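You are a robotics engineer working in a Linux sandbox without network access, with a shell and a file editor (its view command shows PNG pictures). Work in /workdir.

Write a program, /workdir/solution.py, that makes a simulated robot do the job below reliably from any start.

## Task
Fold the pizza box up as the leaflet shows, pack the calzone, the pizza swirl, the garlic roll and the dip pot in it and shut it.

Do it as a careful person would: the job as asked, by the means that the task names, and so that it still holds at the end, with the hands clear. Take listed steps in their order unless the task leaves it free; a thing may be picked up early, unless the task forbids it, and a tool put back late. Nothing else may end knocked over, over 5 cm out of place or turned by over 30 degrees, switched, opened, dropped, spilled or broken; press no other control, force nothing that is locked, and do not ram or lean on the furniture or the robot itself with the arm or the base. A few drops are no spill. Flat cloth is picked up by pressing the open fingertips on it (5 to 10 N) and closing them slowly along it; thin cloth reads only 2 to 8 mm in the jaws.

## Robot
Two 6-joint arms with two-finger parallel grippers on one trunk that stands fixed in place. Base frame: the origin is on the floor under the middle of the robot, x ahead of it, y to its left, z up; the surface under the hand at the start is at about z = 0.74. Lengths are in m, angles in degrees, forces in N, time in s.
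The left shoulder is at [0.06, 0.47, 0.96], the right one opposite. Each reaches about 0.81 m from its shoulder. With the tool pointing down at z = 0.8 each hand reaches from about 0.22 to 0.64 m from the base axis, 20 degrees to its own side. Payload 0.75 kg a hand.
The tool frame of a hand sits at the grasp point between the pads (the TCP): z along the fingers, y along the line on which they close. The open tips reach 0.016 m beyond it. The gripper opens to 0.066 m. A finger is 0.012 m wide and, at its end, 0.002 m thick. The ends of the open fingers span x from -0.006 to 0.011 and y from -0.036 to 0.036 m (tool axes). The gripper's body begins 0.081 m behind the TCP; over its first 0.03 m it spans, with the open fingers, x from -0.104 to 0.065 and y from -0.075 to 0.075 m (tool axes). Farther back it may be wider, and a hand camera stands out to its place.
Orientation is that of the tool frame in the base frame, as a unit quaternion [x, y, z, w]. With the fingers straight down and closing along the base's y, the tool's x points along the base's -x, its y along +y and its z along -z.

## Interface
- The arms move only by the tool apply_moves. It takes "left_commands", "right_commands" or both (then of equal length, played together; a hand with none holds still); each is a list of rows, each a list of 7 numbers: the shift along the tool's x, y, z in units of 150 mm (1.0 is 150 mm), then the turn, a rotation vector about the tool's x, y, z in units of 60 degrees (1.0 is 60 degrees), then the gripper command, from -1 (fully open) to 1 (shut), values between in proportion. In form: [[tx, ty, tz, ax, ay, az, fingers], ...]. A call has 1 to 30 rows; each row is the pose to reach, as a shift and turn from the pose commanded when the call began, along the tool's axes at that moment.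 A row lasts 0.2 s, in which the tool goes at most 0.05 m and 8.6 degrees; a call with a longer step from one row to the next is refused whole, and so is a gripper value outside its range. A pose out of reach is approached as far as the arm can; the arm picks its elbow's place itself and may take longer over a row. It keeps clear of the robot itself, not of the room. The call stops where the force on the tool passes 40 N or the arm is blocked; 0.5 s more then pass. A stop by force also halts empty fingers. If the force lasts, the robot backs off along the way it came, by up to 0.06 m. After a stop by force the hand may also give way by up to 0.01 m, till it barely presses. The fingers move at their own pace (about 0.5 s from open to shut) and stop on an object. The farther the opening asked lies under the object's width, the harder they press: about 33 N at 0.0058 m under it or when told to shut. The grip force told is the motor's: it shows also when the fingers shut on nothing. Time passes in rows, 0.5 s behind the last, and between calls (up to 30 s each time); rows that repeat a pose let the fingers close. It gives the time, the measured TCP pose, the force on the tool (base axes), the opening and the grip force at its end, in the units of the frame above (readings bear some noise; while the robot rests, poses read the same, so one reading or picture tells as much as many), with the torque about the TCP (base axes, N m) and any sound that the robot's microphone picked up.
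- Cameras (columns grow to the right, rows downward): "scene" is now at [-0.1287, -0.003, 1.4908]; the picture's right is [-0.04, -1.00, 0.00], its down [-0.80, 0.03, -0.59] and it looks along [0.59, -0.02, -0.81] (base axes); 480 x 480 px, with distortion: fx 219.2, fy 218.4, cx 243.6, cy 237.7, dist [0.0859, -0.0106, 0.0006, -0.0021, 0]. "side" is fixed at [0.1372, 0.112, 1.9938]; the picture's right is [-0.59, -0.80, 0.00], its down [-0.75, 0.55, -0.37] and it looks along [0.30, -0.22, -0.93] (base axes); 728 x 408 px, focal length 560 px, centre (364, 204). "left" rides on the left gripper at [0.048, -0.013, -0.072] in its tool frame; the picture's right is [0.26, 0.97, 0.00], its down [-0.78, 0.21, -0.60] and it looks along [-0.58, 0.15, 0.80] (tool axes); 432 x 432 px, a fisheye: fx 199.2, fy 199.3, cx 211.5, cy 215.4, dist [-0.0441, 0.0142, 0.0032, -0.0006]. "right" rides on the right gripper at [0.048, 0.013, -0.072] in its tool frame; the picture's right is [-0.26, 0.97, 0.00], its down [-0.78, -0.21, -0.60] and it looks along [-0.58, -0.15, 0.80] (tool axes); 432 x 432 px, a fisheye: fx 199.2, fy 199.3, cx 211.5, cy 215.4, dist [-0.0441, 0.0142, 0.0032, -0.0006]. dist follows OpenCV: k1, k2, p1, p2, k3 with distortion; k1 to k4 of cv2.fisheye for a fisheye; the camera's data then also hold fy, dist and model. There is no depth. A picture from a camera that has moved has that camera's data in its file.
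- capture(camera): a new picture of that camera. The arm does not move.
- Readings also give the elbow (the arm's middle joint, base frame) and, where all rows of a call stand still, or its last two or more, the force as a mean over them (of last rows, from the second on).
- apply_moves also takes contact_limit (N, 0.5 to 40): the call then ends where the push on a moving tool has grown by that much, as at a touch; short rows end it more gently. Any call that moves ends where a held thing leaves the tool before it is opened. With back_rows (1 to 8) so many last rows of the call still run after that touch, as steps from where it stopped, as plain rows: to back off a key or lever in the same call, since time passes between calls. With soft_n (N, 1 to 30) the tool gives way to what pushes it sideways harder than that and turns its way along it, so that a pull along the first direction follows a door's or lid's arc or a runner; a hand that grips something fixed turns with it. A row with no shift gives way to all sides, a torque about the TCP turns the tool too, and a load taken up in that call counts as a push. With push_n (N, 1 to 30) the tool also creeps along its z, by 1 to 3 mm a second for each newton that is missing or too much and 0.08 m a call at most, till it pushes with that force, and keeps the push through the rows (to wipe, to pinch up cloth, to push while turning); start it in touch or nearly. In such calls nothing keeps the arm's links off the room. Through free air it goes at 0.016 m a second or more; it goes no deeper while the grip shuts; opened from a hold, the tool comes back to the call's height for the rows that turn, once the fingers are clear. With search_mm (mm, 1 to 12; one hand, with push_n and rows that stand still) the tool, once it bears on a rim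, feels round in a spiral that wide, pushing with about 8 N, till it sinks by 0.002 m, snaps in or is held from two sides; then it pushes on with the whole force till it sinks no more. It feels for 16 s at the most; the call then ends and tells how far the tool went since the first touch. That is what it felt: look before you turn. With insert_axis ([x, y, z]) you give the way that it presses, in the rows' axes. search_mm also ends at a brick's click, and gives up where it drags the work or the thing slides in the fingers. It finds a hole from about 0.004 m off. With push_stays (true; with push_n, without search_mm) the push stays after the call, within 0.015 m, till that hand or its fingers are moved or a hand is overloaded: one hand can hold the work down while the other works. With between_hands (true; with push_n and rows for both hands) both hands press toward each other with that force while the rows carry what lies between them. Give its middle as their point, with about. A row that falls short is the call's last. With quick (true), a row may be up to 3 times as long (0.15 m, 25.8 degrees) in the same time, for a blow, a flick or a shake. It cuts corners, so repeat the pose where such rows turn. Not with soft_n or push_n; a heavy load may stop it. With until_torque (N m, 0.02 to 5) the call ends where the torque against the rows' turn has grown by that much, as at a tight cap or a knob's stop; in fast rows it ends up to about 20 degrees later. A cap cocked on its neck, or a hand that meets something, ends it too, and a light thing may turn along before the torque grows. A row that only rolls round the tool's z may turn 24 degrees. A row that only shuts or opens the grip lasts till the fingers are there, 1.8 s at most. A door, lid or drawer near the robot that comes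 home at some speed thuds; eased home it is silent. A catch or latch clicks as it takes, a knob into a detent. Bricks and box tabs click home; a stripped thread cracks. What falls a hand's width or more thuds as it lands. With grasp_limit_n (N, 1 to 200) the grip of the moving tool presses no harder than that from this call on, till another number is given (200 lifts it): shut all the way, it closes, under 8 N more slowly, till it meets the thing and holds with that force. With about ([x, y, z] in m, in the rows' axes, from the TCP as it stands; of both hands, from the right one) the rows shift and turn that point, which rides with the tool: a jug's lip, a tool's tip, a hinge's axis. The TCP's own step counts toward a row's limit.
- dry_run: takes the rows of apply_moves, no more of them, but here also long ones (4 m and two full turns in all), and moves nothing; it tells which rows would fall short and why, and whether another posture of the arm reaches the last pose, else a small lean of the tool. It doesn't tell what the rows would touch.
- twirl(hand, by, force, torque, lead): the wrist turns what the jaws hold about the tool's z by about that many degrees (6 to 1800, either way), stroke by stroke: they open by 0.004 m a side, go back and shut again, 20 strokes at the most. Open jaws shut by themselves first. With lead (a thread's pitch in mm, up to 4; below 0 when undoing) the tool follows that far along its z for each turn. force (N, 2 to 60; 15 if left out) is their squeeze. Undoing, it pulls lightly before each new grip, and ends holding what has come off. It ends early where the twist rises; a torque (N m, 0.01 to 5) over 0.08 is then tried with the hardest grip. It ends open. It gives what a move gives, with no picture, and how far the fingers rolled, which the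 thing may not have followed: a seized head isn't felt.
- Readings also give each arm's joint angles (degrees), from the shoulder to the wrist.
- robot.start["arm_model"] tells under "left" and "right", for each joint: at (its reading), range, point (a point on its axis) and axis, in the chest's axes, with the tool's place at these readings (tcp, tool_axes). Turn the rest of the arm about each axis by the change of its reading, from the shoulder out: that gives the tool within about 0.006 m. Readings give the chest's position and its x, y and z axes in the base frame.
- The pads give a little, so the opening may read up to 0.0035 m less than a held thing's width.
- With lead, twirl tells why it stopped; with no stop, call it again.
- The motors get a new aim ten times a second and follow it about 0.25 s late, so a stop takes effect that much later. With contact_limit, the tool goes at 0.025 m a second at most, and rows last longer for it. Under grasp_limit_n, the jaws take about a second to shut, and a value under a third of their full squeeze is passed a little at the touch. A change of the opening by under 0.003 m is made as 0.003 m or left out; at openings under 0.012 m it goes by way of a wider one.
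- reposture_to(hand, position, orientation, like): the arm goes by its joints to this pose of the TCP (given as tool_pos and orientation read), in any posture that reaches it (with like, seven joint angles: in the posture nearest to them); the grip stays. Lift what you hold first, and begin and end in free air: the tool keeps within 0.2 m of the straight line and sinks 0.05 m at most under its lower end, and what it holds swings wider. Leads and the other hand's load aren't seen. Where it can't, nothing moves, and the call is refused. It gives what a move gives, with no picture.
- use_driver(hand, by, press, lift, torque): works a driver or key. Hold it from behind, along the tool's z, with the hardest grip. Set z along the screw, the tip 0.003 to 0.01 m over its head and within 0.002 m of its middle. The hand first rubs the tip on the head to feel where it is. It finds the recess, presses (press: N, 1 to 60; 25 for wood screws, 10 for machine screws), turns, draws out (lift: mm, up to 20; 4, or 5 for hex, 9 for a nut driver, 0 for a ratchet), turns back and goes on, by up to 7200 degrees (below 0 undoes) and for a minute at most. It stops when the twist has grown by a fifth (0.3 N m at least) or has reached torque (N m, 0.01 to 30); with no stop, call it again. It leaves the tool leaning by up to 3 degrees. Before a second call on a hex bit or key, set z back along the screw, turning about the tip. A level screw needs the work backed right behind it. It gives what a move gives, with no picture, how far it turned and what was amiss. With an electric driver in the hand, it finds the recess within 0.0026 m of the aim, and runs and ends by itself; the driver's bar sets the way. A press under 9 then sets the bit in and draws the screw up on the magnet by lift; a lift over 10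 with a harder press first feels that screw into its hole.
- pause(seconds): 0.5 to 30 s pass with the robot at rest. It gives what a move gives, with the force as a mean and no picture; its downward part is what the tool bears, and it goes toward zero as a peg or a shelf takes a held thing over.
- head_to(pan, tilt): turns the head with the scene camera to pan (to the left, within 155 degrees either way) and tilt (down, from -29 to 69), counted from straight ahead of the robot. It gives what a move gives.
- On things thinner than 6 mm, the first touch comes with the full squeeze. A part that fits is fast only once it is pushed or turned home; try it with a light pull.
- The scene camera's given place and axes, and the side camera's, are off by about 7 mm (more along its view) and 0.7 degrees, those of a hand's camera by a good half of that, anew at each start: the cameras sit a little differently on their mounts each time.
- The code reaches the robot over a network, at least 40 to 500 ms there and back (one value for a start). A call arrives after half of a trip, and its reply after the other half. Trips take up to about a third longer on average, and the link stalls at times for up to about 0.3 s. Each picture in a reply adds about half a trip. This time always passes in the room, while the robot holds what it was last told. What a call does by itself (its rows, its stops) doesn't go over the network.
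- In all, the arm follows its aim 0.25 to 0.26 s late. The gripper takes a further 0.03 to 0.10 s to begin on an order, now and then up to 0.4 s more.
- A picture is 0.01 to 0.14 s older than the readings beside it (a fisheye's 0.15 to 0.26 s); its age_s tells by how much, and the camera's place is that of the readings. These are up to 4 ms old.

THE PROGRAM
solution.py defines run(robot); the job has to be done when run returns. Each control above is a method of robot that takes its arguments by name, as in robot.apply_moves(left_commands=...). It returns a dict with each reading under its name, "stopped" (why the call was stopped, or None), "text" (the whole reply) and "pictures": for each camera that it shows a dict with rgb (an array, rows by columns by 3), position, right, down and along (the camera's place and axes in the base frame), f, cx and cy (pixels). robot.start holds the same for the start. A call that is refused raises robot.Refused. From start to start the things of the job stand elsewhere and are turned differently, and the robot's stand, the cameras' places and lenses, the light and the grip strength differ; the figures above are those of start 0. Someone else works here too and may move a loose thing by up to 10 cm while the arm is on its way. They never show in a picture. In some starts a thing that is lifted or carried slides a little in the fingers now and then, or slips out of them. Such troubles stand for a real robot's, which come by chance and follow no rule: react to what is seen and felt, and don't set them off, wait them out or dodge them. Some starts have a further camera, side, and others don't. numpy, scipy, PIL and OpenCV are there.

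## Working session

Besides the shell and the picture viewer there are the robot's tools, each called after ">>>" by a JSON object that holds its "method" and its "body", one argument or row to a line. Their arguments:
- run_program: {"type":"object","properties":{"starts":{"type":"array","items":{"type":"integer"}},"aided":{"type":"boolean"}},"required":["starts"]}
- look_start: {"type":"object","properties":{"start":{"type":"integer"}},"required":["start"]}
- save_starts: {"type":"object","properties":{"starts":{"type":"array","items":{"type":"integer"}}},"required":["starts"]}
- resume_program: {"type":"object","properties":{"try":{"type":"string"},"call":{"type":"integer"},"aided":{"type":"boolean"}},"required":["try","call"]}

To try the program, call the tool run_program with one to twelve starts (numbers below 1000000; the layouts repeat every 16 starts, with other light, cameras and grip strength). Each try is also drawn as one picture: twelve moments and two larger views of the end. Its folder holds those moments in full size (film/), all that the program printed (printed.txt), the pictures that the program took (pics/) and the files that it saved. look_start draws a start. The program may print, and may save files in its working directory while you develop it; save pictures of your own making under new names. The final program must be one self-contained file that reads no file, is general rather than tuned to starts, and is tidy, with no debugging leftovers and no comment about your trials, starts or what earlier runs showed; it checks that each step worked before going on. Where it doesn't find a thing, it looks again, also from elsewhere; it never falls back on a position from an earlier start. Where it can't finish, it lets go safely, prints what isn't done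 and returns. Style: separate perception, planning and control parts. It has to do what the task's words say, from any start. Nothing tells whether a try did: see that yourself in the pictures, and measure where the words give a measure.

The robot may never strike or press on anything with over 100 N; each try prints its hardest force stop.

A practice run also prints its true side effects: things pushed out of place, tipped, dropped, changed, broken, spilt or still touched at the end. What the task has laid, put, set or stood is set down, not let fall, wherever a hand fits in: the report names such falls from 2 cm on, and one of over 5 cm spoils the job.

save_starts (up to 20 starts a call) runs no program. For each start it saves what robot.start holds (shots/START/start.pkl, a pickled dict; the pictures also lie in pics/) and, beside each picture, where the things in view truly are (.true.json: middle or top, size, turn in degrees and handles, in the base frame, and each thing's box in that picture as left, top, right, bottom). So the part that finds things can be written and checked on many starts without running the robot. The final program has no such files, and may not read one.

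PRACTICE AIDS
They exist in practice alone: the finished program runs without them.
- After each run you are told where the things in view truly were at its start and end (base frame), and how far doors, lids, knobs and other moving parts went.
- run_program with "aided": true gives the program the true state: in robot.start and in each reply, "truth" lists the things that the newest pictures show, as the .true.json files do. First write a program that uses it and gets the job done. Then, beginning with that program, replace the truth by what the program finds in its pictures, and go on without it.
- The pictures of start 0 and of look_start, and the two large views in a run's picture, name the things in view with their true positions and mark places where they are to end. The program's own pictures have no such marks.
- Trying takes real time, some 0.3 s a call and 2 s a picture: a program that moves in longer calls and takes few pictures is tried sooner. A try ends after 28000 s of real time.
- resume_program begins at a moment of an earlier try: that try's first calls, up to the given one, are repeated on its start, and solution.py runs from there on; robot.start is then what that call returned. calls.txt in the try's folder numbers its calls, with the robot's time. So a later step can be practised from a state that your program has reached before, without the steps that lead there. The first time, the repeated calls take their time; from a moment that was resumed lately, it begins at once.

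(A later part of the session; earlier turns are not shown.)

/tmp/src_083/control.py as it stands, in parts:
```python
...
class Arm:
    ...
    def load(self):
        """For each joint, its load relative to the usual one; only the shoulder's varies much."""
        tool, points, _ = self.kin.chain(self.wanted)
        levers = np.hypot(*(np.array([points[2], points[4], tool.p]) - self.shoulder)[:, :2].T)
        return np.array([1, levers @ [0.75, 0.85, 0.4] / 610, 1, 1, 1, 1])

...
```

```bash
cd /workdir; cat src/plans.py
```

```text
from food import *

# ---------------------------------------------------------------------------
# Planning: the tool's poses in each manoeuvre
# ---------------------------------------------------------------------------

OPEN = 66.0
DOWN = np.diag([-1.0, 1.0, -1.0])
CREASE_MOMENT = 140.0
HAND = np.array([(x, y, z) for x in (-28, 28) for y in (-75, 75) for z in (-81, -125)]
                + [(-104, y, z) for y in (-22, 22) for z in (-81, -125)]
                + [(65, y, z) for y in (-20, 20) for z in (-60, -100)]
                + [(x, y, -225) for x in (-40, 40) for y in (-40, 40)], float)


def fingertip(side=0, width=0.0):
    """The end of a finger's inner face in the tool frame; side 0 is between the two."""
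    return np.array([2.5, side * width / 2, 16.0])


@dataclass
class Aim:
    """A tool frame, a jaw opening, and the wrench to exert there (about the TCP, N and N m)."""

    frame: Frame
    width: float
    wrench: np.ndarray = field(default_factory=lambda: np.zeros(6))

    @staticmethod
    def tip_at(point, R, width, side=0, force=(0, 0, 0)):
        return Aim(Frame(R, point - R @ fingertip(side, width)), width).pushing(force, point)

    def pushing(self, force, point=None):
        lever = self.frame.R @ fingertip() if point is None else point - self.frame.p
        return replace(self, wrench=self.wrench + np.r_[force, np.cross(lever / 1000, force)])

    def twisting(self, torque):
        return replace(self, wrench=self.wrench + np.r_[0, 0, 0, self.frame.R[:, 2] * torque])

    def shifted(self, shift):
        return Aim(self.frame.shifted(shift), self.width)

    def backed(self, distance):
        return self.shifted(-distance * self.frame.R[:, 2])

    def opened(self, width):
        return Aim(self.frame, width)

    def hull(self):
        fingers = [(2.5, side * (self.width / 2 + out), z) for side in (-1, 1) for out, z in ((2, 16), (10, -10), (18, -35), (32, -60))]
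        return self.frame(np.r_[fingers, HAND])

    def way_to(self, other, step, swing):
        shift, vector = other.frame.p - self.frame.p, turn_vector(other.frame.R @ self.frame.R.T)
        count = max(1, math.ceil(norm(shift) / step), math.ceil(norm(vector) / swing))
        return [Aim(Frame(turn(vector * s) @ self.frame.R, self.frame.p + shift * s),
                    self.width + (other.width - self.width) * s,
                    self.wrench + (other.wrench - self.wrench) * s)
                for s in np.arange(1, count + 1) / count]


def pointing(z, y):
    """Tool axes with the fingers along z, closing along y."""
    z = unit(z)
    y = unit(y - z * (y @ z))
    return np.c_[np.cross(y, z), y, z]


def leaning(box, tilt, roll=0.0):
    """The tool leaning towards the box's front; unrolled, it closes across the box with its camera below."""
    return box.frame.R @ turn(-X * tilt) @ pointing(-Z, X) @ turn(Z * roll)


class Manoeuvre:
    """The poses of one piece of work on a box; `option` is one of the ways in which it can be done.

    The wrist has to stay bent by `BEND`, since the force readings are wild where it is straight.
    """

    OPTIONS, BEND = (0,), 7

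    def __init__(self, box, option, name=None):
        self.box, self.option, self.name = box, option, name

    def poses(self):
        """The aims that the left and the right arm pass through."""
        return [], []

    def footing(self):
        """Points that need the table under them."""
        return []

    def states(self):
        """The shapes that the box takes on the table."""
        return [self.box]


class Slide(Manoeuvre):
    """Both open fingertips of the right hand on the base, to drag the blank."""

    def aim(self):
        return Aim.tip_at(self.box.frame([0, -10, CARD]), leaning(self.box, 0, 180), OPEN)

    def hover(self):
        return self.aim().shifted(Z * 100)

    def poses(self):
        return [], [self.aim()]


class Straddle(Manoeuvre):
    """The right hand astride a crease, slanted along it: the inner finger on the parent panel's side."""

    OPTIONS = (0, 10, -10, 20, -20)

    def __init__(self, box, option, name, along=0.0):
        super().__init__(box, option, name)
        self.crease, self.length = box.crease(name) @ Frame(p=Y * along), PANELS[name].length
        self.outer = 1 if name.startswith("near") else -1

    def orientation(self, lean):
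        return self.crease.R @ turn(-Y * lean) @ turn(-X * self.option) @ pointing(-Z, self.outer * X)

    def standing(self, inside, lean, width, height=0.0, force=np.zeros(3), share=0.0):
        """The inner fingertip on the parent panel; the outer one bears a share of the force."""
        point = self.crease([-inside, 0, CARD / 2 + height])
        aim = Aim.tip_at(point, self.orientation(lean), width, -self.outer, force * (1 - share))
        return aim.pushing(force * share, aim.frame(fingertip(self.outer, width)))

    def on_flap(self, angle, radius, lean, width, side, press=0.0):
        """One fingertip on its face of the flap (side 1 is the outer one)."""
        point = self.crease(turn(-Y * angle) @ [radius, 0, -side * CARD / 2])
        return Aim.tip_at(point, self.orientation(lean), width, side * self.outer, -Z * press)

    def gripping(self, angle, depth, lean=None, press=0.0):
        """The flap between the jaws; where the tool leans less than the flap, the jaws part just enough."""
        lean = angle - 90 if lean is None else lean
        gap = (depth + 5) * sin(angle - 90 - lean)
        aim = self.on_flap(angle, self.length - depth, lean, CARD + gap, 1, press)
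        return aim if gap > 1 else replace(aim, width=0)

    def hover(self):
        return self.standing(18, 0, OPEN, 100)

    def poses(self):
        return [], [self.gripping(90, 20)]


class Handle(Straddle):
    """The grip that steadies the box while its front is folded: on the near side, leaning away from the left hand."""

    OPTIONS = (20,)

    def __init__(self, box, option=20, name="near side"):
        super().__init__(box, option, name, 58)

    def held(self, lift=0.0):
        return self.gripping(90, 20).shifted(Z * lift)


class Lever(Straddle):
    """Levering a raised flap farther up, with this grip, press on the pivot and push along the panel."""

    BEND = 15
    LEANS = (0, 2.5, 5, 8, 11, 14, 18, 22, 26, 30)
    GRIP, PRESS, PUSH = 9.0, 20.0, 4.0

    def reach(self, angle):
        """How far the flap's edge lies beyond the crease."""
        return self.length * cos(angle) + CARD / 2 * sin(angle)

    def poses(self):
        return [], [self.hover(), *[self.standing(18, lean, OPEN - lean / 2) for lean in (0, 14, 22, 30)]]

    def footing(self):
        return [self.crease([-18, 0, 0]), self.crease([self.length + 2, 0, 0])]


class Prise(Lever):
    """Levering a flat flap off the table, which needs a firm hand that is square to the crease."""

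    OPTIONS = (0,)
    LEANS = (-1, 0.5, 2, 3.5, 5, 7, 9) + Lever.LEANS[4:]
    GRIP, PRESS, PUSH = 19.0, 32.0, 7.0

    def poses(self):
        return [], super().poses()[1][:-1]


class Overfold(Straddle):
    """Folding a flap far enough past upright for it to spring back to upright."""

    DEPTH, GOAL = 14.0, 146.0

    def way(self):
        return [self.gripping(angle, self.DEPTH, min(angle - 90, 50), 15 * ((angle - 85) / (self.GOAL - 85)) ** 2)
                for angle in np.linspace(90, self.GOAL, 12)]

    def poses(self):
        return [], [self.hover(), self.gripping(80, self.DEPTH)] + self.way()[1::2]

    def footing(self):
        return [self.crease([10, 0, 0])]


class Ear(Manoeuvre):
    """The upright right hand on both faces of an ear, while the left one holds the blank down."""

    def __init__(self, box, option, name):
        super().__init__(box, option, name)
        crease = box.crease(name)
        self.up = np.sign(crease.R[2, 1])
        self.hinge, self.out = crease([0, self.up * 8.5, 0]), unit(crease.R[:, 0] * [1, 1, 0])
        self.goal = 163.0 if "front" in name else 175.0
        self.anchor = box.frame([-72 if name == "far front ear" else 72, 185, CARD])

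    def aim(self, angle, width, roll=0.0, press=0.0):
        along = turn(-Z * self.up * angle) @ self.out
        R = turn(-Z * self.up * roll) @ pointing(-Z, np.cross(along, Z))
        return Aim.tip_at(self.hinge + along * (PANELS[self.name].length - 17), R, width, force=-Z * press)

    def hold(self):
        return Aim.tip_at(self.anchor, leaning(self.box, 28), 0)

    def poses(self):
        return [self.hold()], [self.aim(angle, 0) for angle in (-40, 0, 45, 90, 135, self.goal)]

    def footing(self):
        return [self.anchor]


class Scoop(Manoeuvre):
    """The lower finger of the open left hand lifts the front, while the right hand tips the box to let it under."""

    ACROSS, LIFT = -57.0, 62.0

    def finger(self, point, tilt):
        R = leaning(self.box, tilt, -90)
        return Aim.tip_at(point, R, OPEN, int(np.sign(R[:, 1] @ self.box.frame.R[:, 1])))

    def under(self, along, height):
        return self.finger(self.box.frame([self.ACROSS, along, height]), 42)

    def behind(self, wall, tilt=42):
        return self.finger(self.box.folded(front_wall=wall).placements()["front wall"]([self.ACROSS, 132.5, 0]), tilt)

    def extent(self):
        """How far the front reaches out."""
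        at, back = self.box.placements(), self.box.frame.inverse()
        return max(back(at[name]([0, end, 0]))[1] for name, end in (("wall top", 148), ("inner wall", 201)))

    def way(self):
        """In front of the edge, under it, and on up towards the front wall."""
        edge = self.extent()
        return [self.under(edge + 21, 18), self.under(edge - 27, 16), self.under(edge - 41, min(34, edge - 128))]

    def hover(self):
        return self.under(190, 110)

    def poses(self):
        left = [self.hover(), *self.way(), self.behind(45), self.behind(90)]
        return left, [Handle(self.box).held(lift) for lift in (0, self.LIFT)]


class RollOver(Scoop):
    """One left fingertip behind the front wall and the other behind the inner wall, rolling both over the ears."""

    KEYS = [(45, 14, 30, 50, 0), (60, 14, 32, 52, 20), (75, 14, 32, 52, 50), (90, 16, 32, 50, 55), (90, 45, 32, 50, 50),
            (90, 70, 32, 42), (90, 90, 33, 25), (90, 105, 34, 10), (90, 120, 35, 0), (90, 140, 37, 0)]

    def aim(self, wall, top, radius, tilt, width=None, share=1.0):
        """Without a given width, the jaws open just so far that the outer finger backs the front wall."""
        first = min(max(top / 2, top - 10), 90)
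        at = self.box.folded(front_wall=wall, wall_top=first, inner_wall=top - first).placements()
        inner, hinge = at["inner wall"]([self.ACROSS, 151.3 + radius, 0]), at["front wall"]([self.ACROSS, 96.5, 0])
        R = leaning(self.box, tilt, -90)
        side = -int(np.sign(R[:, 1] @ self.box.frame.R[:, 1]))
        across, normal = -side * R[:, 1], at["front wall"].R[:, 2]
        push = at["inner wall"].R[:, 2] * CREASE_MOMENT / (radius + 3) * share
        if width is not None:
            return Aim.tip_at(inner, R, width, side, push)
        width = (hinge - inner) @ normal / (across @ normal)
        lever = norm(inner + across * width - hinge) if tilt > 91 - wall else 46
        lack = CREASE_MOMENT * share - np.cross(inner - hinge, push) @ self.box.frame.R[:, 0]
        return Aim.tip_at(inner, R, width, side, push).pushing(normal * max(lack, 0) / lever,
                                                               hinge + at["front wall"].R[:, 1] * lever)

    def entry(self):
        """The shut fingers in front of the inner wall's free edge, and then under it."""
        first, edge = self.aim(*self.KEYS[0]), self.box.placements()["inner wall"]([self.ACROSS, 201, 0])
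        return [Aim.tip_at(edge + self.box.frame.R @ [0, ahead, -17], first.frame.R, 0) for ahead in (20, -8)]

    def hover(self):
        return self.under(150, 125)

    def poses(self):
        entry = RollOver(self.box.folded(front_wall=45, curl=0), 0).entry()
        return [*entry, *[self.aim(*key) for key in self.KEYS[::2]], Seat(self.box, 0).around(10)], [Handle(self.box).held()]

    def states(self):
        return [self.box.folded(front_wall=min(self.box.angles["front wall"], 45))]


class Seat(Manoeuvre):
    """Squeezing the rolled wall until its tabs find their slots, and pressing them in from above."""

    def around(self, width, height=9.0):
        R = leaning(self.box, 0, -90)
        side = int(np.sign(R[:, 1] @ self.box.frame.R[:, 1]))
        return Aim.tip_at(self.box.frame([Scoop.ACROSS, 99, height]), R, width, side)

    def on_top(self):
        return Aim.tip_at(self.box.frame([-20, 90, 52.5]), leaning(self.box, 0, 180), 0)

    def hover(self):
        return self.around(OPEN, 130)

    def poses(self):
        return [], [self.around(10), self.on_top()]


class LidLift(Manoeuvre):
    """The right hand on the flap, creasing the back wall, the lid and the flap, while the left one holds the base."""

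    DEPTH = 18.0
    KEYS = [(0, 0, 70), (30, 8, 50), (60, 8, 25), (91, 8, 5), (91, 38, -15), (88, 22, 0), (60, 16, 45), (35, 5, 129), (46, 15, 76)]
    DWELL = (KEYS[4], KEYS[7])

    def aim(self, wall, lid, flap):
        return Straddle(self.box.folded(back_wall=wall, lid=lid), 0, "flap").gripping(flap, self.DEPTH)

    def start(self):
        """The angles at which the flap is taken: it is pinched more upright than it stands where the table is near."""
        angles = self.box.angles
        return angles["back wall"], angles["lid"], max(angles["flap"], 75 - self.box.raised())

    def hover(self):
        """Upright over the lid's end."""
        flat = Straddle(self.box.folded(back_wall=0, lid=0), 0, "flap")
        return flat.standing(70, 0, OPEN, 110).shifted(self.box.crease("flap").p - flat.crease.p)

    def hold(self):
        return Aim.tip_at(self.box.frame([-30, 20, CARD]), leaning(self.box, 38, -90), 0)

    def poses(self):
        return [self.hold()], [self.aim(*key) for key in self.KEYS]


class Closing(Manoeuvre):
    """The right hand pushes the lid over and then backs the box; the left one tucks the flap in."""

    TUCK = [(70, 80), (71, 92), (72, 102), (73, 112), (77, 112), (80, 110)]

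    def hold(self):
        return Aim.tip_at(self.box.frame([-35, 93, 51.5]), leaning(self.box, 38, -90), 0)

    def hover(self):
        return self.hold().backed(90)

    def on_lid(self, wall, lid):
        point = self.box.folded(back_wall=wall, lid=lid).placements()["lid"]([20, -239, 0])
        return Aim.tip_at(point, self.box.frame.R @ turn(X * np.interp(wall, [40, 90], [65, 55])) @ DOWN, 0)

    def backstop(self, gap, rise=0.0):
        return Aim.tip_at(self.box.frame([-15, -98 - gap, 40 + rise]), self.box.frame.R @ turn(X * 50) @ DOWN, 0)

    def corner(self, lid, flap, tilt=None, width=None):
        """One left fingertip on the lid and the other on the flap, or else with the given tilt and opening."""
        at = self.box.folded(back_wall=90, lid=lid, flap=flap).placements()
        upper = at["lid"]([-15, -295, 0])
        if tilt is None:
            span = (at["flap"]([-15, -350, 0]) - upper) @ self.box.frame.R
            tilt, width = atan2(-span[2], span[1]), norm(span)
        R = leaning(self.box, tilt, -90)
        return Aim.tip_at(upper, R, width, int(np.sign(-R[:, 1] @ self.box.frame.R[:, 1])))

    def poses(self):
        left = [self.hold(), self.corner(69, 74, 8, 62).shifted(Z * 40), self.corner(73, 112), self.corner(90, 90, 8, 62)]
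        return left, [self.on_lid(*key) for key in ((42, 14), (65, 14), (90, 14), (90, 68))] + [self.backstop(1), self.backstop(30, 40)]


def holding(tilt, bank=0.0):
    """The tool's frame from the foot of a piece of food, heading along x, with the fingertips just off the ground."""
    R = turn(X * bank) @ turn(-Y * tilt) @ DOWN
    lowest = min((R @ [x, y, 16])[2] for x in (-6, 11) for y in (-30, 30))
    return Frame(R, -(R @ [2.5, 0, 8]) * [1, 1, 0] + Z * (0.5 - lowest))


class Packing(Manoeuvre):
    """The left hand setting the food down; each slot has its place in the box, the tool's heading and its tilt."""

    SLOTS = {"calzone": (-38, 24, 0, 20), "pizza swirl": (35, 36, 10, 20),
             "garlic roll": (35, -30, 15, 31), "dip pot": (-32, -50, 15, 31)}

    def slot(self, food):
        across, along, heading, _ = self.SLOTS[food]
        return self.box.frame @ Frame(turn(Z * (heading - 90)), [across, along, CARD])

    def aim(self, food, hold):
        """A hand that leans far is righted a little, to keep its camera above the other pieces."""
        excess = max(0, atan2(hold.R[0, 2], -hold.R[2, 2]) - 35)
        return Aim(self.slot(food) @ Frame(turn(Y * excess), Z * (1 + 20 * sin(excess))) @ hold, 0)

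    def hover(self):
        return Aim.tip_at(self.box.frame([0, 70, 130]), leaning(self.box, 10), OPEN)

    def poses(self):
        aims = [self.aim(food, holding(slot[3])).opened(56) for food, slot in self.SLOTS.items()]
        return aims + [aim.shifted(Z * 70) for aim in aims], []


@dataclass
class Picking:
    """The left hand round a piece of food, leaning as it will in the box."""

    place: Frame
    hold: Frame
    margin: float = 0.0

    def aim(self):
        return Aim(self.place @ self.hold, OPEN)

    def hover(self):
        return self.aim().backed(70).shifted(Z * 20)


# ---------------------------------------------------------------------------
# Planning: where on the table a manoeuvre is done
# ---------------------------------------------------------------------------


class Planner:
    """Rates places for the box, given as rows of x, y and yaw, by the least margin in millimetres that they leave."""

    AMPLE = 25.0

    def __init__(self, room, shoulders):
        self.room, self.shoulders = room, shoulders

    @staticmethod
    def carried(points, places, anchored=True):
        """Points of a box at the origin, for the box at each place."""
        points, angle = np.reshape(points, (-1, 3)), np.radians(places[:, 2:])
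        x = np.cos(angle) * points[:, 0] - np.sin(angle) * points[:, 1] + places[:, :1] * anchored
        y = np.sin(angle) * points[:, 0] + np.cos(angle) * points[:, 1] + places[:, 1:2] * anchored
        return np.stack([x, y, np.broadcast_to(points[:, 2], x.shape)], -1)

    @staticmethod
    def reach(shoulder, wrists, fingers, jaws, least=Manoeuvre.BEND):
        """The margin to the stretched and the folded arm and to the wrist's limits; `jaws` is None if they may flip."""
        def dot(a, b):
            return (a * b).sum(-1)

        def angle(a, b, axis):
            return np.abs(np.degrees(np.arctan2(dot(np.cross(a, b), axis), dot(a, b))))

        away = wrists - shoulder
        level, distance = np.hypot(away[..., 0], away[..., 1]), np.linalg.norm(away, axis=-1)
        slope = link_slopes(away)[1]
        forearm = away * [1, 1, 0] * (np.cos(slope) / level)[..., None] + Z * np.sin(slope)[..., None]
        bend, pitch = np.degrees(np.arccos(np.clip(dot(forearm, fingers), -1, 1))), np.cross(forearm, fingers)
        margins = [585 - distance, distance - 230, 3 * (bend - least), 3 * (126 - bend), 150 - angle(np.cross(Z, away), pitch, forearm)]
        return np.minimum.reduce(margins + ([] if jaws is None else [2 * (170 - angle(pitch, jaws, fingers))]))

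    def clearance(self, points):
        """The margin to the room; a lack of it weighs much more than one of reach."""
        clearance = self.room.clearance(points)
        return 5 + np.minimum(clearance, 5 * clearance)

    def parts(self, manoeuvre, places):
        corners = [frame(np.c_[PANELS[name].outline, np.zeros(len(PANELS[name].outline))])
                   for box in manoeuvre.states() for name, frame in box.placements().items()]
        footing = manoeuvre.footing() + [manoeuvre.box.frame([x, y, 0]) for x in (-70, 70) for y in (-140, 70)]
        parts = [self.clearance(self.carried(np.vstack(corners), places)), self.room.support(self.carried(footing, places)) + 10]
        for shoulder, aims in zip(self.shoulders, manoeuvre.poses()):
            if aims:
                parts.append(self.clearance(self.carried([aim.hull() for aim in aims], places)))
                fingers, jaws = (self.carried([aim.frame.R[:, i] for aim in aims], places, False) for i in (2, 1))
                wrists = self.carried([aim.backed(WRIST).frame.p for aim in aims], places)
                parts.append(self.reach(shoulder, wrists, fingers, None if isinstance(manoeuvre, Ear) else jaws, manoeuvre.BEND))
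        return np.array([part.min(1) for part in parts])

    def margins(self, kind, name, box, places):
        """For each option of a kind of manoeuvre, the margin at each place."""
        origin = replace(box, frame=Frame(p=Z * TABLE))
        return np.array([self.parts(kind(origin, option, name), places).min(0) for option in kind.OPTIONS])

    def rate(self, work, box, places):
        return np.min([self.margins(kind, name, box, places).max(0) for kind, name in work], 0)

    def manoeuvre(self, kind, name, box):
        """The manoeuvre for the box where it is, with the first option that leaves ample margin, or the best."""
        margins = self.margins(kind, name, box, box.place[None])[:, 0]
        return kind(box, kind.OPTIONS[np.minimum(margins, self.AMPLE).argmax()], name)

    def best_place(self, work, box, may_turn=True):
        """The box at the best place for a list of manoeuvres, and the margin there."""
        yaws = range(-36, 37, 6) if may_turn else [box.yaw]
        places = np.stack(np.meshgrid(range(240, 501, 20), range(-380, -39, 20), yaws), -1).reshape(-1, 3)
        for steps in (np.array([7, 7, 2 * may_turn]), None):
            margins = self.rate(work, box, places)
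            merit = np.minimum(margins, 1.8 * self.AMPLE) - np.linalg.norm((places - box.place) * [1, 1, 3], axis=1) / 25
            best = merit.argmax()
            if steps is not None:
                places = places[best] + steps * np.stack(np.meshgrid(*[np.arange(-2, 3)] * 3), -1).reshape(-1, 3)
        return box.at(places[best]), margins[best]

    @staticmethod
    def above(points, things, radius):
        """How far points stay beside or above upright cylinders with these tops."""
        apart = points[..., None, :] - things
        return np.maximum(np.hypot(apart[..., 0], apart[..., 1]) - radius, apart[..., 2]).min(-1)

    def headroom(self, aims, box):
        """For each aim, how far the hand stays from the room and above the box."""
        hulls, rim = np.array([aim.hull() for aim in aims]), placed(box, Edges.PANEL[::3], Edges.POINT[::3])
        return np.minimum(self.above(hulls, rim, 35), self.room.clearance(hulls)).min(-1)

    def picking(self, food, places, box):
        """The way to take a piece of food that is in reach and clear of the platform, the box and the other pieces."""
        place, shoulder, least = places[food], self.shoulders[0], Packing.SLOTS[food][3]
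        heading = atan2(*(place.p - shoulder)[1::-1])
        if food == "calzone":
            heading += (place.yaw - heading + 90) % 180 - 90
        rim = placed(box, Edges.PANEL[::3], Edges.POINT[::3])
        others = np.array([Z * -1e3] + [other.p + Z * 24 for name, other in places.items() if name != food])

        def plan(swing, tilt, bank):
            picking = Picking(Frame(turn(Z * (heading + swing)), place.p), holding(tilt, bank))
            aims = picking.aim(), picking.hover()
            hull, axes = aims[0].hull(), np.array([aim.frame.R for aim in aims])
            reach = self.reach(shoulder, np.array([aim.backed(WRIST).frame.p for aim in aims]), axes[..., 2], axes[..., 1])
            margins = [reach, self.room.surroundings(hull) + 5, self.above(hull, others, 25), self.above(hull, rim, 8), [10]]
            return replace(picking, margin=np.concatenate(margins).min() - 0.05 * abs(swing) - 0.1 * (tilt - least) + 0.25 * bank)

        swings = (0, -10, 10) if food == "calzone" else range(-60, 61, 15)
        options = product(swings, range(least, 48, 3), (0, -6, -12, -18))
        return max((plan(*option) for option in options), key=lambda picking: picking.margin)


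def overviews(arm, box, name):
    """Aims high above a crease, from which the hand's camera looks both ways along it."""
    crease = box.crease(name)
    away = (crease([25, 0, 0]) - arm.shoulder) * [1, 1, 0]
    point = (arm.shoulder + away * min(1, 540 / norm(away))) * [1, 1, 0] + Z * (TABLE + 190)
    found = []
    for heading in (90, 270):
        for offset in (0, 20, -20):
            aim = Aim(Frame(turn(Z * (crease.yaw + heading + offset)) @ DOWN, point), OPEN)
            q = arm.posture(aim.frame)
            if q is not None and abs(q[5]) < 170:
                found.append((-abs(q[5] - arm.wanted[5]), aim))
                break
    return [aim for _, aim in sorted(found, key=lambda item: item[0])]


def lookout(arm, point):
    """An aim from which the hand's camera looks down on a point, or as near to that as the arm reaches."""
    away = (point - arm.shoulder) * [1, 1, 0]
    over = (arm.shoulder + unit(away) * np.clip(norm(away) - 10, 260, 545)) * [1, 1, 0] + Z * (TABLE + 155)
    return Aim(Frame(turn(Z * atan2(away[1], away[0])) @ DOWN, over), OPEN)


def calibration_poses(arm, blank, room, count=10):
    """Tool frames from which a hand's camera sees the blank, in postures as unlike each other as can be."""
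    random, found = np.random.default_rng(1), []
    along, lean = ((-220, 60), (-30, 30)) if arm.name == "right" else ((-40, 100), (-50, 5))
    for _ in range(20000):
        target = blank.frame([random.uniform(-30, 30), random.uniform(*along), 0])
        R = turn(X * random.uniform(*lean)) @ turn(Y * random.uniform(-30, 25)) @ turn(Z * random.uniform(-150, 150)) @ DOWN
        sight = R @ arm.seat.R[:, 2]
        aim = Aim(Frame(R, target + sight / sight[2] * random.uniform(200, 260) - R @ arm.seat.p), OPEN)
        if (sight[2] < -0.6 and aim.hull()[:, 2].min() > TABLE + 105 and room.clearance(aim.hull()).min() > 60
                and 270 < norm(aim.backed(WRIST).frame.p - arm.shoulder) < 560):
            q = arm.posture(aim.frame)
            if q is not None and 18 < q[4] < 115 and abs(q[3]) < 90 and abs(q[5]) < 160:
                found.append((q, aim))
        if len(found) == 120:
            break
    if len(found) < count:
        raise Failure(f"the {arm.name} hand cannot look at the blank")
    postures, chosen = np.array([q for q, _ in found]) / [15, 15, 20, 25, 20, 60], [0]
    while len(chosen) < count:
        chosen.append(int(np.linalg.norm(postures[:, None] - postures[chosen], axis=2).min(1).argmax()))
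    return [found[i][1] for i in sorted(chosen, key=lambda i: postures[i, 5])]
```

```bash
cd /workdir; cat src/room.py; cat dev/log.py | head -40; grep -h "body" runs/08[0-4]*/detail.txt | wc -l;  grep -l "body" runs/0[78]*/detail.txt
```

```text
from calib import *

# ---------------------------------------------------------------------------
# Perception: the free part of the table
# ---------------------------------------------------------------------------

BOARD_TOP = 10.0
PLATFORM_EDGE, PLATFORM_TOP = 186.0, 110.0


@dataclass
class Line:
    """A line on the table; distances are positive on the side away from which `outward` points."""

    point: np.ndarray
    outward: np.ndarray

    def distance(self, points):
        return (self.point - points[..., :2]) @ self.outward


@dataclass
class Room:
    """The lines that bound the free part of the table, and the board's middle and long axis."""

    near: Line
    right: Line
    leaflet: Line
    board: Line
    board_frame: Frame

    def support(self, points):
        """How far points lie within the table's edges."""
        return np.minimum(self.near.distance(points), self.right.distance(points))

    def on_board(self, points):
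        return (np.abs(self.board_frame.inverse()(points)[..., :2]) < [180, 72]).all(-1)

    def surroundings(self, points):
        """How far points stay from the robot's platform, which overhangs the table, and from what lies behind the board."""
        height = points[..., 2] - TABLE
        return np.minimum(np.maximum(points[..., 0] - PLATFORM_EDGE + 100 * (height < 15), height - PLATFORM_TOP),
                          np.maximum(self.board.distance(points) + 140, height - 66))

    def clearance(self, points):
        """How far points stay from the surroundings, the leaflet and the board with the food."""
        height = points[..., 2] - TABLE
        return np.minimum.reduce([self.surroundings(points), np.maximum(self.board.distance(points), height - 36),
                                  np.maximum(self.leaflet.distance(points) + 0.28 * height, height - 275)])


class TopView:
    """The table as seen from above, without the blank."""

    STEP = 3.0

    def __init__(self, view, blank):
        self.corner = np.array([150.0, -780.0])
        xs, ys = (start + self.STEP * np.arange(count) for start, count in zip(self.corner, (260, 420)))
        self.rgb, usable = view.from_above(xs, ys)
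        flat = blank.frame.inverse()(np.stack(np.meshgrid(xs, ys, [TABLE], indexing="ij"), -1)[:, :, 0])
        covered = np.any([inside(panel.outline, flat) for panel in PANELS.values()], 0)
        self.white = np.median(self.rgb[covered & usable], 0)
        hidden = ~usable & (xs[:, None] > blank.frame.p[0]) & (ys > -480)
        self.free = 1.0 - cv2.dilate(np.uint8(covered | hidden), np.ones((5, 5)))
        self.slopes = np.gradient(cv2.GaussianBlur(np.log(self.rgb + 10), (0, 0), 1.0), axis=(0, 1))

    def first_line(self, start, heading, length, slides, spins, signs=(1, -1)):
        """The first straight edge of this length that is met from a point outward; sign 1 is one that brightens."""
        steps, along = np.arange(40, 480, self.STEP), np.linspace(-length / 2, length / 2, 70)
        fits = []
        for spin in spins:
            outward, sideways = turn(Z * (heading + spin))[:2, :2].T
            across = np.max([np.tensordot(sign * outward, self.slopes, 1) for sign in signs], (0, 3))
            strength = np.maximum(across - np.abs(np.tensordot(sideways, self.slopes, 1)).mean(-1), 0) ** 2
            for slide in slides:
                middles = start + np.outer(steps, turn(Z * heading)[:2, 0]) + slide * turn(Z * heading)[:2, 1]
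                pixels = ((middles[:, None] + np.outer(along, sideways) - self.corner) / self.STEP)[..., ::-1]
                weight = View.at(self.free, pixels)
                score = (View.at(strength / (strength + 0.012 ** 2), pixels) * weight).sum(1) / np.maximum(weight.sum(1), 25)
                fits += [(step, value, Line(middle, outward)) for step, value, middle in zip(steps, score, middles) if value > 0.55]
        if not fits:
            return Line(start + steps[-1] * turn(Z * heading)[:2, 0], turn(Z * heading)[:2, 0])
        nearest = min(line.distance(start) for _, _, line in fits)
        return max((fit for fit in fits if fit[2].distance(start) < nearest + 18), key=lambda fit: fit[1])[2]

    def board(self, within):
        """The frame of the wooden board: x along it, away from the robot."""
        tint = np.log((self.rgb + 10) / (self.white + 10))
        wood = cv2.morphologyEx(np.uint8(tint[..., 0] - tint[..., 2] > 0.42), cv2.MORPH_OPEN, np.ones((3, 3)))
        count, labels = cv2.connectedComponents(wood)
        patches = [self.corner + self.STEP * np.argwhere(labels == label) for label in range(1, count)]
        patches = [patch[within(patch) > 0] for patch in patches]
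        patch = max(patches, key=len, default=[])
        if len(patch) < 1200:
            raise Failure("the board with the food is not in sight")
        middle, size, angle = cv2.minAreaRect(np.float32(patch))
        yaw = (angle + 90 * (size[1] > size[0]) + 90) % 180 - 90
        return Frame(turn(Z * yaw), [*middle, TABLE + BOARD_TOP])


def survey(view, blank):
    top, middle = TopView(view, blank), blank.frame.p[:2]
    near = top.first_line(middle, 180, 800, [0], [-1.5, 0, 1.5])
    leaflet = top.first_line(middle, 0, 380, np.arange(-240, 241, 30), np.arange(-20, 21, 2), [1])
    right = top.first_line(near.point + [160, 0], -90, 280, [0], [-1.5, 0, 1.5])
    frame = top.board(lambda points: np.minimum(near.distance(points), right.distance(points)))
    return Room(near, right, leaflet, Line(frame([0, -57.5, 0])[:2], frame.R[:2, 1]), frame)
import sys,pickle; sys.path.insert(0,'/workdir/src')
from harness import *
run,a,b=sys.argv[1],int(sys.argv[2]),int(sys.argv[3]); keys=sys.argv[4].split(',') if len(sys.argv)>4 else None
log=pickle.load(open(f'/workdir/runs/{run}/log.pkl','rb')); T={}; last={}; C={}
def rd(r,h): return Frame(Rotation.from_quat(r[h+'_orientation']).as_matrix(),1000*np.array(r[h+'_tool_pos']))
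for c,n,k,r in log:
    for t in r.get('truth') or []: T[SHORT.get(t['name'].replace('pizza box ',''),t['name'])]=t
    for h in('left','right'):
        if h not in C: C[h]=rd(r,h)
        if h+'_commands' in k: w=np.array(k[h+'_commands'][-1]); C[h]=rd(r,h) if r.get('stopped') else C[h]@Frame(turn(60*w[3:6]),150*w[:3])
    if not a<=c<=b or n=='capture':continue
    h='left' if 'left_commands' in k else 'right' if 'right_commands' in k else None
    s=''
    if h:
        p=1000*np.array(r[h+'_tool_pos']); s='%s%d %d,%d,%d F%s w%.0f/%.0f'%(h[0],len(k[h+'_commands']),p[0],p[1],p[2]-740,','.join('%.0f'%v for v in r.get(h+'_mean force',r[h+'_ft_force'])),1000*r[h+'_grip_width'],r[h+'_finger_force'])
        s+=' c%d,%d,%d'%tuple(np.round(C[h].p-p))
    else: s=n+str(k.get('seconds',''))
    cur={q:round(t['now']) for q,t in T.items() if 'now' in t and (not keys or q in keys)}; t=T['pizza box']; cur['box']='%d,%d,%d,y%d,t%d'%(*[round(1000*v) for v in t['centre']],(t['yaw']+360)%360-180,t['tilt'])
    print(c,s,*['%s=%s'%(q,v) for q,v in cur.items() if last.get(q,0)!=v],'STOP' if r.get('stopped') else ''); last=cur
14
runs/072_start13/detail.txt
runs/072_start8/detail.txt
runs/073_start10/detail.txt
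runs/074_start10/detail.txt
runs/074_start13/detail.txt
runs/076_start13/detail.txt
runs/076_start4/detail.txt
runs/077_start13/detail.txt
runs/078_start10/detail.txt
runs/081_start13/detail.txt
runs/084_start72/detail.txt
runs/084_start74/detail.txt
```

```bash
cd /workdir; cat > /tmp/short.py <<'E'
import pickle,sys,glob,numpy as np
sys.path.insert(0,'/workdir/src')
np.set_printoptions(precision=0,suppress=True,linewidth=200)
from scipy.spatial.transform import Rotation as Ro
for f in sorted(glob.glob('/workdir/runs/0[678]*/log.pkl')):
    try: L=pickle.load(open(f,'rb'))
    except Exception as e: continue
    for c,n,k,r in L:
        t=r.get('text','')
        if 'as far as the arm can' in t:
            h='right' if 'right hand out' in t else 'left'
            R=Ro.from_quat(r[h+'_orientation']).as_matrix()
            i=t.index('as far as the arm can')
            print(f.split('/')[-2],c,h,1000*np.array(r[h+'_tool_pos']),'x',100*R[:,0],'z',100*R[:,2],np.array(r[h+'_joint angles']),t[i+22:i+130].split('\n')[0])
E
python /tmp/short.py | cut -c1-260 | tail -50
```

```text
078_start10 222 right [ 249. -341.  767.] x [   7. -100.   -1.] z [   6.    2. -100.] [ 36.  10.   0. 149.  -4.  18. -54.]  row 1 (row 1: the arm would meet the robot's body; short by 0.005 m and 1.0 degrees)
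078_start10 230 right [ 248. -347.  766.] x [   8. -100.   -0.] z [   4.    1. -100.] [ 34.  10.   0. 149.  -3.  19. -58.]  row 4 (row 4: the arm would meet the robot's body; short by 0.004 m and 0.0 degrees)
078_start10 233 right [ 253. -343.  768.] x [   7. -100.   -1.] z [   6.    2. -100.] [ 34.   9.   0. 149.  -4.  18. -56.]  row 1 (row 1: the arm would meet the robot's body; short by 0.004 m and 0.0 degrees)
078_start10 234 right [ 251. -344.  767.] x [   6. -100.   -1.] z [   5.    1. -100.] [ 34.  10.   0. 149.  -4.  19. -56.]  row 1 (row 1: the arm would meet the robot's body; short by 0.005 m and 1.0 degrees)
078_start10 235 right [ 251. -344.  767.] x [   6. -100.   -1.] z [   5.    1. -100.] [ 34.  10.   0. 149.  -4.  19. -56.]  row 1 (row 1: the arm would meet the robot's body; short by 0.004 m and 0.0 degrees)
078_start10 236 right [ 251. -344.  766.] x [   6. -100.   -1.] z [   5.    1. -100.] [ 34.  10.   0. 149.  -4.  18. -56.]  row 3 (row 3: the arm would meet the robot's body; short by 0.011 m and 2.0 degrees)
078_start10 237 right [ 251. -344.  767.] x [   6. -100.   -1.] z [   5.    1. -100.] [ 34.  10.   0. 149.  -4.  18. -56.]  row 1 (row 1: the arm would meet the robot's body; short by 0.006 m and 1.0 degrees)
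079_start14 110 right [ 534. -161.  762.] x [-57. -82.  -3.] z [   3.    1. -100.] [ 33.  56.   0.  57.  -1.  65. -22.]  row 1 (row 1: the arm can't take that pose from this posture; short by 0.0 m and 4.0 degrees)
079_start14 129 right [ 529. -154.  761.] x [-56. -83.  -3.] z [   3.    2. -100.] [ 34.  56.   0.  57.   0.  65. -22.]  row 1 (row 1: the arm can't take that pose from this posture; short by 0.0 m and 3.0 degrees)
080_start13 84 right [ 419. -178.  760.] x [  -8. -100.   -2.] z [  -1.    2. -100.] [ 39.  39.   0.  92.   2.  49. -48.]  row 1 (row 1: the arm can't take that pose from this posture; short by 0.0 m and 3.0 degrees)
080_start13 120 right [ 431. -173.  760.] x [  -6. -100.   -1.] z [  -0.    1. -100.] [ 38.  41.   0.  88.   1.  51. -49.]  row 1 (row 1: the arm can't take that pose from this posture; short by 0.0 m and 3.0 degrees)
080_start14 326 right [ 294. -364.  760.] x [-73.  68.  -0.] z [   2.    2. -100.] [ 24.  15.   0. 142.   2.  21.  66.]  row 1 (row 1: the arm can't take that pose from this posture; short by 0.0 m and 4.0 degrees)
081_start13 108 right [ 409. -175.  760.] x [  -6. -100.   -2.] z [  -1.    2. -100.] [ 40.  38.   0.  94.   2.  48. -48.]  row 1 (row 1: the arm can't take that pose from this posture; short by 0.0 m and 3.0 degrees)
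081_start13 181 right [ 425. -166.  760.] x [  -3. -100.   -2.] z [  -1.    2. -100.] [ 39.  41.   0.  88.   1.  51. -49.]  row 1 (row 1: the arm can't take that pose from this posture; short by 0.0 m and 3.0 degrees)
081_start13 205 right [ 414. -168.  760.] x [  -2. -100.   -1.] z [  -1.    1. -100.] [ 40.  39.   0.  91.   1.  50. -50.]  row 1 (row 1: the arm can't take that pose from this posture; short by 0.0 m and 3.0 degrees)
081_start13 273 right [ 257. -166.  765.] x [  -3. -100.   -1.] z [   8.    1. -100.] [ 59.  25.   0. 120.  -6.  33. -24.]  row 2 (row 2: the arm would meet the robot's body; short by 0.003 m and 0.0 degrees)
081_start13 311 right [ 257. -169.  760.] x [  -4. -100.   -0.] z [   7.    0. -100.] [ 59.  25.   0. 120.  -7.  32. -23.]  row 4 (row 4: the arm would meet the robot's body; short by 0.003 m and 0.0 degrees)
081_start13 346 right [ 257. -170.  766.] x [  -3. -100.   -1.] z [   8.    1. -100.] [ 59.  24.   0. 121.  -7.  33. -24.]  row 1 (row 1: the arm would meet the robot's body; short by 0.004 m and 1.0 degrees)
081_start13 381 right [ 256. -175.  766.] x [  -3. -100.   -1.] z [   8.    1. -100.] [ 58.  24.   0. 122.  -7.  32. -24.]  row 1 (row 1: the arm would meet the robot's body; short by 0.004 m and 0.0 degrees)
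081_start13 422 right [ 257. -178.  763.] x [  -4. -100.   -1.] z [   8.    1. -100.] [ 58.  24.   0. 122.  -7.  31. -24.]  row 2 (row 2: the arm would meet the robot's body; short by 0.003 m and 0.0 degrees)
081_start14 84 right [ 518. -150.  762.] x [-56. -83.  -2.] z [   3.    0. -100.] [ 35.  55.   0.  60.  -1.  64. -20.]  row 1 (row 1: the arm can't take that pose from this posture; short by 0.0 m and 4.0 degrees)
082_start14 180 right [ 318. -377.  759.] x [-78.  62.   0.] z [   2.    3. -100.] [ 19.  16.   0. 139.   4.  23.  54.]  row 1 (row 1: the arm can't take that pose from this posture; short by 0.0 m and 3.0 degrees)
083_start51 1203 left [ 317. -119.  802.] x [-99. -10.   3.] z [  5. -65. -76.] [62. 49.  0. 72. 39. 25. 37.]  row 1 (row 1: the arm would meet the other arm; short by 0.009 m and 0.0 degrees)
083_start51 1204 left [ 317. -119.  802.] x [-99. -10.   3.] z [  5. -65. -76.] [62. 49.  0. 73. 40. 25. 37.]  row 1 (row 1: the arm would meet the other arm; short by 0.046 m and 2.0 degrees)
083_start59 289 right [ 300. -354.  759.] x [ 20. -98.   1.] z [   1.   -1. -100.] [ 26.  16.   0. 139.  -2.  24. -73.]  row 1 (row 1: the arm can't take that pose from this posture; short by 0.0 m and 3.0 degrees)
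084_start72 255 right [ 262. -197.  756.] x [   9. -100.   -1.] z [   7.    1. -100.] [ 55.  23.   0. 125.  -6.  29. -35.]  row 3 (row 3: the arm would meet the robot's body; short by 0.004 m and 1.0 degrees)
084_start72 256 right [ 262. -197.  756.] x [   9. -100.   -1.] z [   7.    1. -100.] [ 55.  23.   0. 125.  -6.  29. -35.]  row 1 (row 1: the arm would meet the robot's body; short by 0.009 m and 1.0 degrees)
084_start72 260 right [ 261. -197.  757.] x [   9. -100.   -1.] z [   7.    1. -100.] [ 55.  23.   0. 126.  -6.  28. -34.]  row 1 (row 1: the arm would meet the robot's body; short by 0.005 m and 1.0 degrees)
084_start74 432 right [214. -91. 801.] x [ 65. -76.  -2.] z [  -1.    2. -100.] [ 68.  26.   0. 106.   1.  47. -64.]  row 2 (row 2: the arm would meet the robot's body; short by 0.01 m and 0.0 degrees)
084_start74 433 right [214. -91. 800.] x [ 65. -76.  -2.] z [  -1.    2. -100.] [ 68.  26.   0. 106.   1.  46. -64.]  row 1 (row 1: the arm would meet the robot's body; short by 0.01 m and 1.0 degrees)
084_start74 434 right [214. -91. 800.] x [ 65. -76.  -2.] z [  -1.    2. -100.] [ 68.  26.   0. 106.   1.  46. -64.]  row 1 (row 1: the arm would meet the robot's body; short by 0.009 m and 0.0 degrees)
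084_start74 494 right [ 207. -300.  853.] x [-11. -98.  15.] z [ -1. -15. -99.] [ 53.  -4.   0. 139.  -6.  52. -27.]  row 1 (row 1: the arm would meet the robot's body; short by 0.015 m and 1.0 degrees)
084_start74 502 right [ 202. -302.  853.] x [-11. -98.  16.] z [ -3. -16. -99.] [ 54.  -4.   0. 140.  -5.  53. -26.]  row 1 (row 1: the arm would meet the robot's body; short by 0.016 m and 0.0 degrees)
084_start74 510 right [ 202. -301.  853.] x [-11. -98.  16.] z [ -2. -16. -99.] [ 54.  -4.   0. 139.  -5.  53. -26.]  row 1 (row 1: the arm would meet the robot's body; short by 0.015 m and 0.0 degrees)
084_start76 826 right [ 388. -465.  760.] x [-89.  45.  -1.] z [   2.    2. -100.] [  0.  22.   0. 126.   3.  30.  24.]  row 1 (row 1: the arm can't take that pose from this posture; short by 0.0 m and 3.0 degrees)
084_start78 733 right [ 552. -277.  760.] x [-15. -99.  -4.] z [   3.    4. -100.] [ 21.  48.   0.  73.   2.  57. -61.]  row 1 (row 1: the arm can't take that pose from this posture; short by 0.0 m and 4.0 degrees)
084_start78 764 right [ 533. -280.  761.] x [-20. -98.  -2.] z [   3.    1. -100.] [ 22.  45.   0.  79.   0.  54. -56.]  row 1 (row 1: the arm can't take that pose from this posture; short by 0.0 m and 4.0 degrees)
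084_start78 790 right [ 534. -281.  760.] x [-21. -98.  -3.] z [   2.    2. -100.] [ 22.  46.   0.  79.   1.  54. -57.]  row 1 (row 1: the arm can't take that pose from this posture; short by 0.0 m and 3.0 degrees)
084_start78 1169 right [ 443. -349.  760.] x [-99.  17.  -1.] z [   1.    2. -100.] [ 17.  30.   0. 109.   1.  39.  26.]  row 1 (row 1: the arm can't take that pose from this posture; short by 0.0 m and 3.0 degrees)
084_start79 218 right [ 301. -210.  758.] x [-33. -94.  -0.] z [   3.   -1. -100.] [ 48.  25.   0. 120.  -3.  34. -20.]  row 1 (row 1: the arm can't take that pose from this posture; short by 0.0 m and 3.0 degrees)
084_start79 243 right [ 300. -210.  758.] x [-34. -94.  -0.] z [   2.   -1. -100.] [ 48.  26.   0. 120.  -2.  34. -20.]  row 1 (row 1: the arm can't take that pose from this posture; short by 0.0 m and 4.0 degrees)
084_start79 271 right [ 303. -210.  758.] x [-34. -94.  -0.] z [   2.   -0. -100.] [ 48.  26.   0. 120.  -2.  34. -21.]  row 1 (row 1: the arm can't take that pose from this posture; short by 0.0 m and 3.0 degrees)
084_start79 301 right [ 305. -213.  758.] x [-34. -94.   0.] z [   2.   -1. -100.] [ 47.  26.   0. 120.  -2.  34. -22.]  row 1 (row 1: the arm can't take that pose from this posture; short by 0.0 m and 3.0 degrees)
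084_start79 328 right [ 308. -212.  758.] x [-33. -94.  -1.] z [   2.   -0. -100.] [ 47.  26.   0. 119.  -2.  34. -23.]  row 1 (row 1: the arm can't take that pose from this posture; short by 0.0 m and 4.0 degrees)
084_start79 353 right [ 308. -216.  758.] x [-34. -94.   0.] z [   2.   -1. -100.] [ 46.  26.   0. 120.  -2.  34. -22.]  row 1 (row 1: the arm can't take that pose from this posture; short by 0.0 m and 3.0 degrees)
084_start79 380 right [ 310. -217.  758.] x [-33. -94.   0.] z [   2.   -1. -100.] [ 46.  26.   0. 120.  -2.  34. -23.]  row 1 (row 1: the arm can't take that pose from this posture; short by 0.0 m and 3.0 degrees)
084_start79 405 right [ 312. -217.  758.] x [-34. -94.   0.] z [   2.   -1. -100.] [ 46.  26.   0. 119.  -2.  34. -23.]  row 1 (row 1: the arm can't take that pose from this posture; short by 0.0 m and 4.0 degrees)
084_start79 433 right [ 312. -216.  758.] x [-34. -94.   0.] z [   2.   -1. -100.] [ 46.  26.   0. 119.  -2.  35. -23.]  row 1 (row 1: the arm can't take that pose from this posture; short by 0.0 m and 3.0 degrees)
084_start79 462 right [ 314. -217.  758.] x [-35. -94.   0.] z [   2.   -1. -100.] [ 45.  26.   0. 119.  -2.  35. -23.]  row 1 (row 1: the arm can't take that pose from this posture; short by 0.0 m and 3.0 degrees)
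084_start79 493 right [ 314. -217.  758.] x [-34. -94.   1.] z [   1.   -2. -100.] [ 46.  26.   0. 118.  -2.  35. -23.]  row 1 (row 1: the arm can't take that pose from this posture; short by 0.0 m and 3.0 degrees)
```

```bash
cd /workdir; cat dev/lev2.py; python dev/log.py 084_start79 208 224 nS; python dev/lev2.py 084_start79 3 4 | cut -c1-200
```

```text
import sys,re; sys.path.insert(0,'/workdir/dev')
from lev import *
NAMES={'fS':'far side','nS':'near side','fW':'far wing','nW':'near wing','FL':'flap'}
def strokes(run):
    for l in open(f'/workdir/runs/{run}/detail.txt'):
        m=re.match(r'(\d+) t\d+ lever from (\d+) (\w+) (\S+) d (.*)',l)
        if m: yield int(m[2]),int(m[1]),NAMES[m[3]],m[4],m[5]
def table(run,ck=None):
    job=job_of(ck or run); arm=job.right; log=pickle.load(open(f'/workdir/runs/{run}/log.pkl','rb')); s=S(); s.truth={}; s.log=[]
    ST=list(strokes(run)); out={st:[] for st in ST}; prev=None
    for c,n,k,r in log:
        for t in r.get('truth') or []: s.truth[t['name'].replace('pizza box ','')]=t
        s.log=[(c,n,k,r)]
        for st in ST:
            if st[0]<c<=st[1] and n!='capture':
                name=st[2]; arm.reply=r; box=truebox(s); cr=box.crease(name); o=1 if name.startswith('near') else -1
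                tip=arm.tip(-o); rad=unit((arm.frame(-WRIST*Z)-arm.shoulder)*[1,1,0]); B=np.c_[rad,np.cross(Z,rad),Z]; z=cr.R.T@arm.frame.R[:,2]; q=arm.joints
                tool,J=arm.kin.jacobian(q+arm.zero); tau=J.T@np.r_[arm.sensed('ft_force'),arm.sensed('torque')]
                row=dict(c=c,i=cr.inverse()(tip),lean=atan2(z[0],-z[2]),w=arm.width,g=arm.sensed('finger_force'),F=B.T@arm.force,a=box.angles[name],tip=tip,q=q,tau=tau,dirn=atan2(*(B.T@cr.R[:,0])[1::-1]),B=B,o=cr.inverse()(arm.tip(o)))
                row['slide']=B.T@(tip-prev['tip']) if prev else np.zeros(3); row['dq']=q-prev['q'] if prev else 0*q; prev=row
                if row['i'][2]<4: out[st].append(row)
    return out
def show(st,rows):
    print(st,'dir %.0f'%rows[0]['dirn'] if rows else '')
    for r in rows: print('  %d in %.0f,%.1f l%.0f w%.1f/%.0f'%(r['c'],r['i'][0],r['i'][2]+1.5,r['lean'],r['w'],r['g']),'F %3.0f %3.0f %3.0f'%tuple(r['F']),'slide %3.0f %3.0f'%tuple(r['slide'][:2]),'dq %4.1f %4.1f'%tuple(r['dq'][1:3]),'a%.0f'%r['a'])
if __name__=='__main__':
    T=table(sys.argv[1],os.environ.get('CK'))
    for i,(st,rows) in enumerate(T.items()):
        if str(i) in sys.argv[2:]: show(st,rows)
209 r5 301,-209,30 F2,2,4 w66/0 c-6,-1,-5 box=402,-255,742,y-20,t0 
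210 r2 298,-209,29 F3,2,4 w66/0 c-6,-1,-5 
211 r2 296,-209,28 F-5,-6,2 w66/0 c0,2,-2 
212 r2 298,-209,23 F-5,-5,4 w66/0 c0,1,-3 
213 r2 301,-207,23 F2,2,0 w66/0 c-4,-1,-3 
214 r2 298,-208,23 F-1,1,-0 w66/0 c-4,-1,-2 
215 r6 298,-209,16 F-1,-1,22 w66/0 c-11,-8,-14 box=402,-255,741,y-20,t0 
216 r6 300,-209,16 F2,0,23 w61/9 c-16,-10,-17 
217 r3 301,-210,17 F-4,-5,23 w61/9 c-12,-7,-15 nS=3 
218 r4 300,-210,17 F-1,1,3 w66/0 c-12,-7,-15 nS=1 box=403,-256,741,y-20,t0 
219 r3 299,-209,17 F6,3,14 w66/0 c-13,-6,-11 box=404,-256,741,y-20,t0 
220 r6 288,-205,16 F-1,3,16 w43/5 c-3,-11,-10 nS=0 box=402,-255,741,y-20,t0 
221 r1 288,-205,16 F-2,5,9 w40/2 c-4,-12,-9 box=401,-254,741,y-20,t0 
222 r4 288,-206,21 F4,3,-5 w52/0 c-3,3,1 box=401,-255,741,y-20,t0 
223 r4 285,-209,89 F-1,-1,-6 w52/0 c5,7,5 
224 r26 284,-217,190 F-1,-0,-5 w66/0 c11,8,5 
(208, 223, 'near side', '0>3>0', '-1 0 -0') dir 111
  215 in -11,2.3 l-2 w65.9/0 F  -1   0  22 slide  -0  -1 dq  1.0  0.1 a0
  216 in -10,2.1 l-3 w61.4/9 F   2  -1  23 slide   0   0 dq -0.0  0.1 a0
  217 in -10,2.3 l-0 w61.4/9 F  -6  -0  23 slide  -0  -0 dq  0.1 -0.7 a3
  218 in -11,2.5 l-0 w65.7/0 F   1   1   3 slide   1  -2 dq -0.0 -0.0 a1
  219 in -10,4.4 l-4 w65.7/0 F   6  -2  14 slide   0   0 dq -1.3  3.0 a1
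  220 in 11,2.3 l-4 w42.6/5 F   2   3  16 slide  -7  22 dq -0.2  0.7 a-0
  221 in 11,2.3 l-3 w40.3/2 F   3   5   9 slide  -1   1 dq -0.0 -0.0 a0
(233, 251, 'near side', '0>3>0', '3 -1 0') dir 111
  240 in -10,2.3 l-2 w65.9/0 F  -6  -0  23 slide   0  -1 dq  1.0 -0.0 a0
  241 in -9,2.1 l-2 w60.0/8 F  -4  -2  25 slide   0   0 dq  0.1 -0.1 a0
  242 in -9,2.3 l0 w60.0/8 F  -5  -1  24 slide  -0  -0 dq  0.1 -0.7 a3
  243 in -11,2.6 l0 w65.7/0 F   1   1   2 slide   1  -3 dq -0.0 -0.0 a1
  244 in -10,4.3 l-4 w65.5/0 F   7  -2  15 slide   1   0 dq -1.4  3.4 a1
  245 in 9,2.5 l-4 w41.8/6 F   2   4  19 slide  -7  22 dq -0.2  0.6 a0
  246 in 9,2.3 l-3 w41.6/5 F   1   4  11 slide  -1   0 dq -0.0 -0.1 a0
  247 in 9,2.4 l-2 w41.6/6 F  -6   8  27 slide  -0  -0 dq  0.1 -0.5 a1
  248 in 9,2.4 l-0 w41.6/6 F  -9   6  35 slide   0   0 dq  0.2 -0.7 a0
  249 in 9,2.3 l1 w39.0/0 F  -8   6  30 slide   0  -0 dq  0.2 -0.5 a0
  250 in 11,4.5 l2 w51.1/0 F   8  -1  -5 slide  -2  -3 dq -0.7  0.6 a0
```

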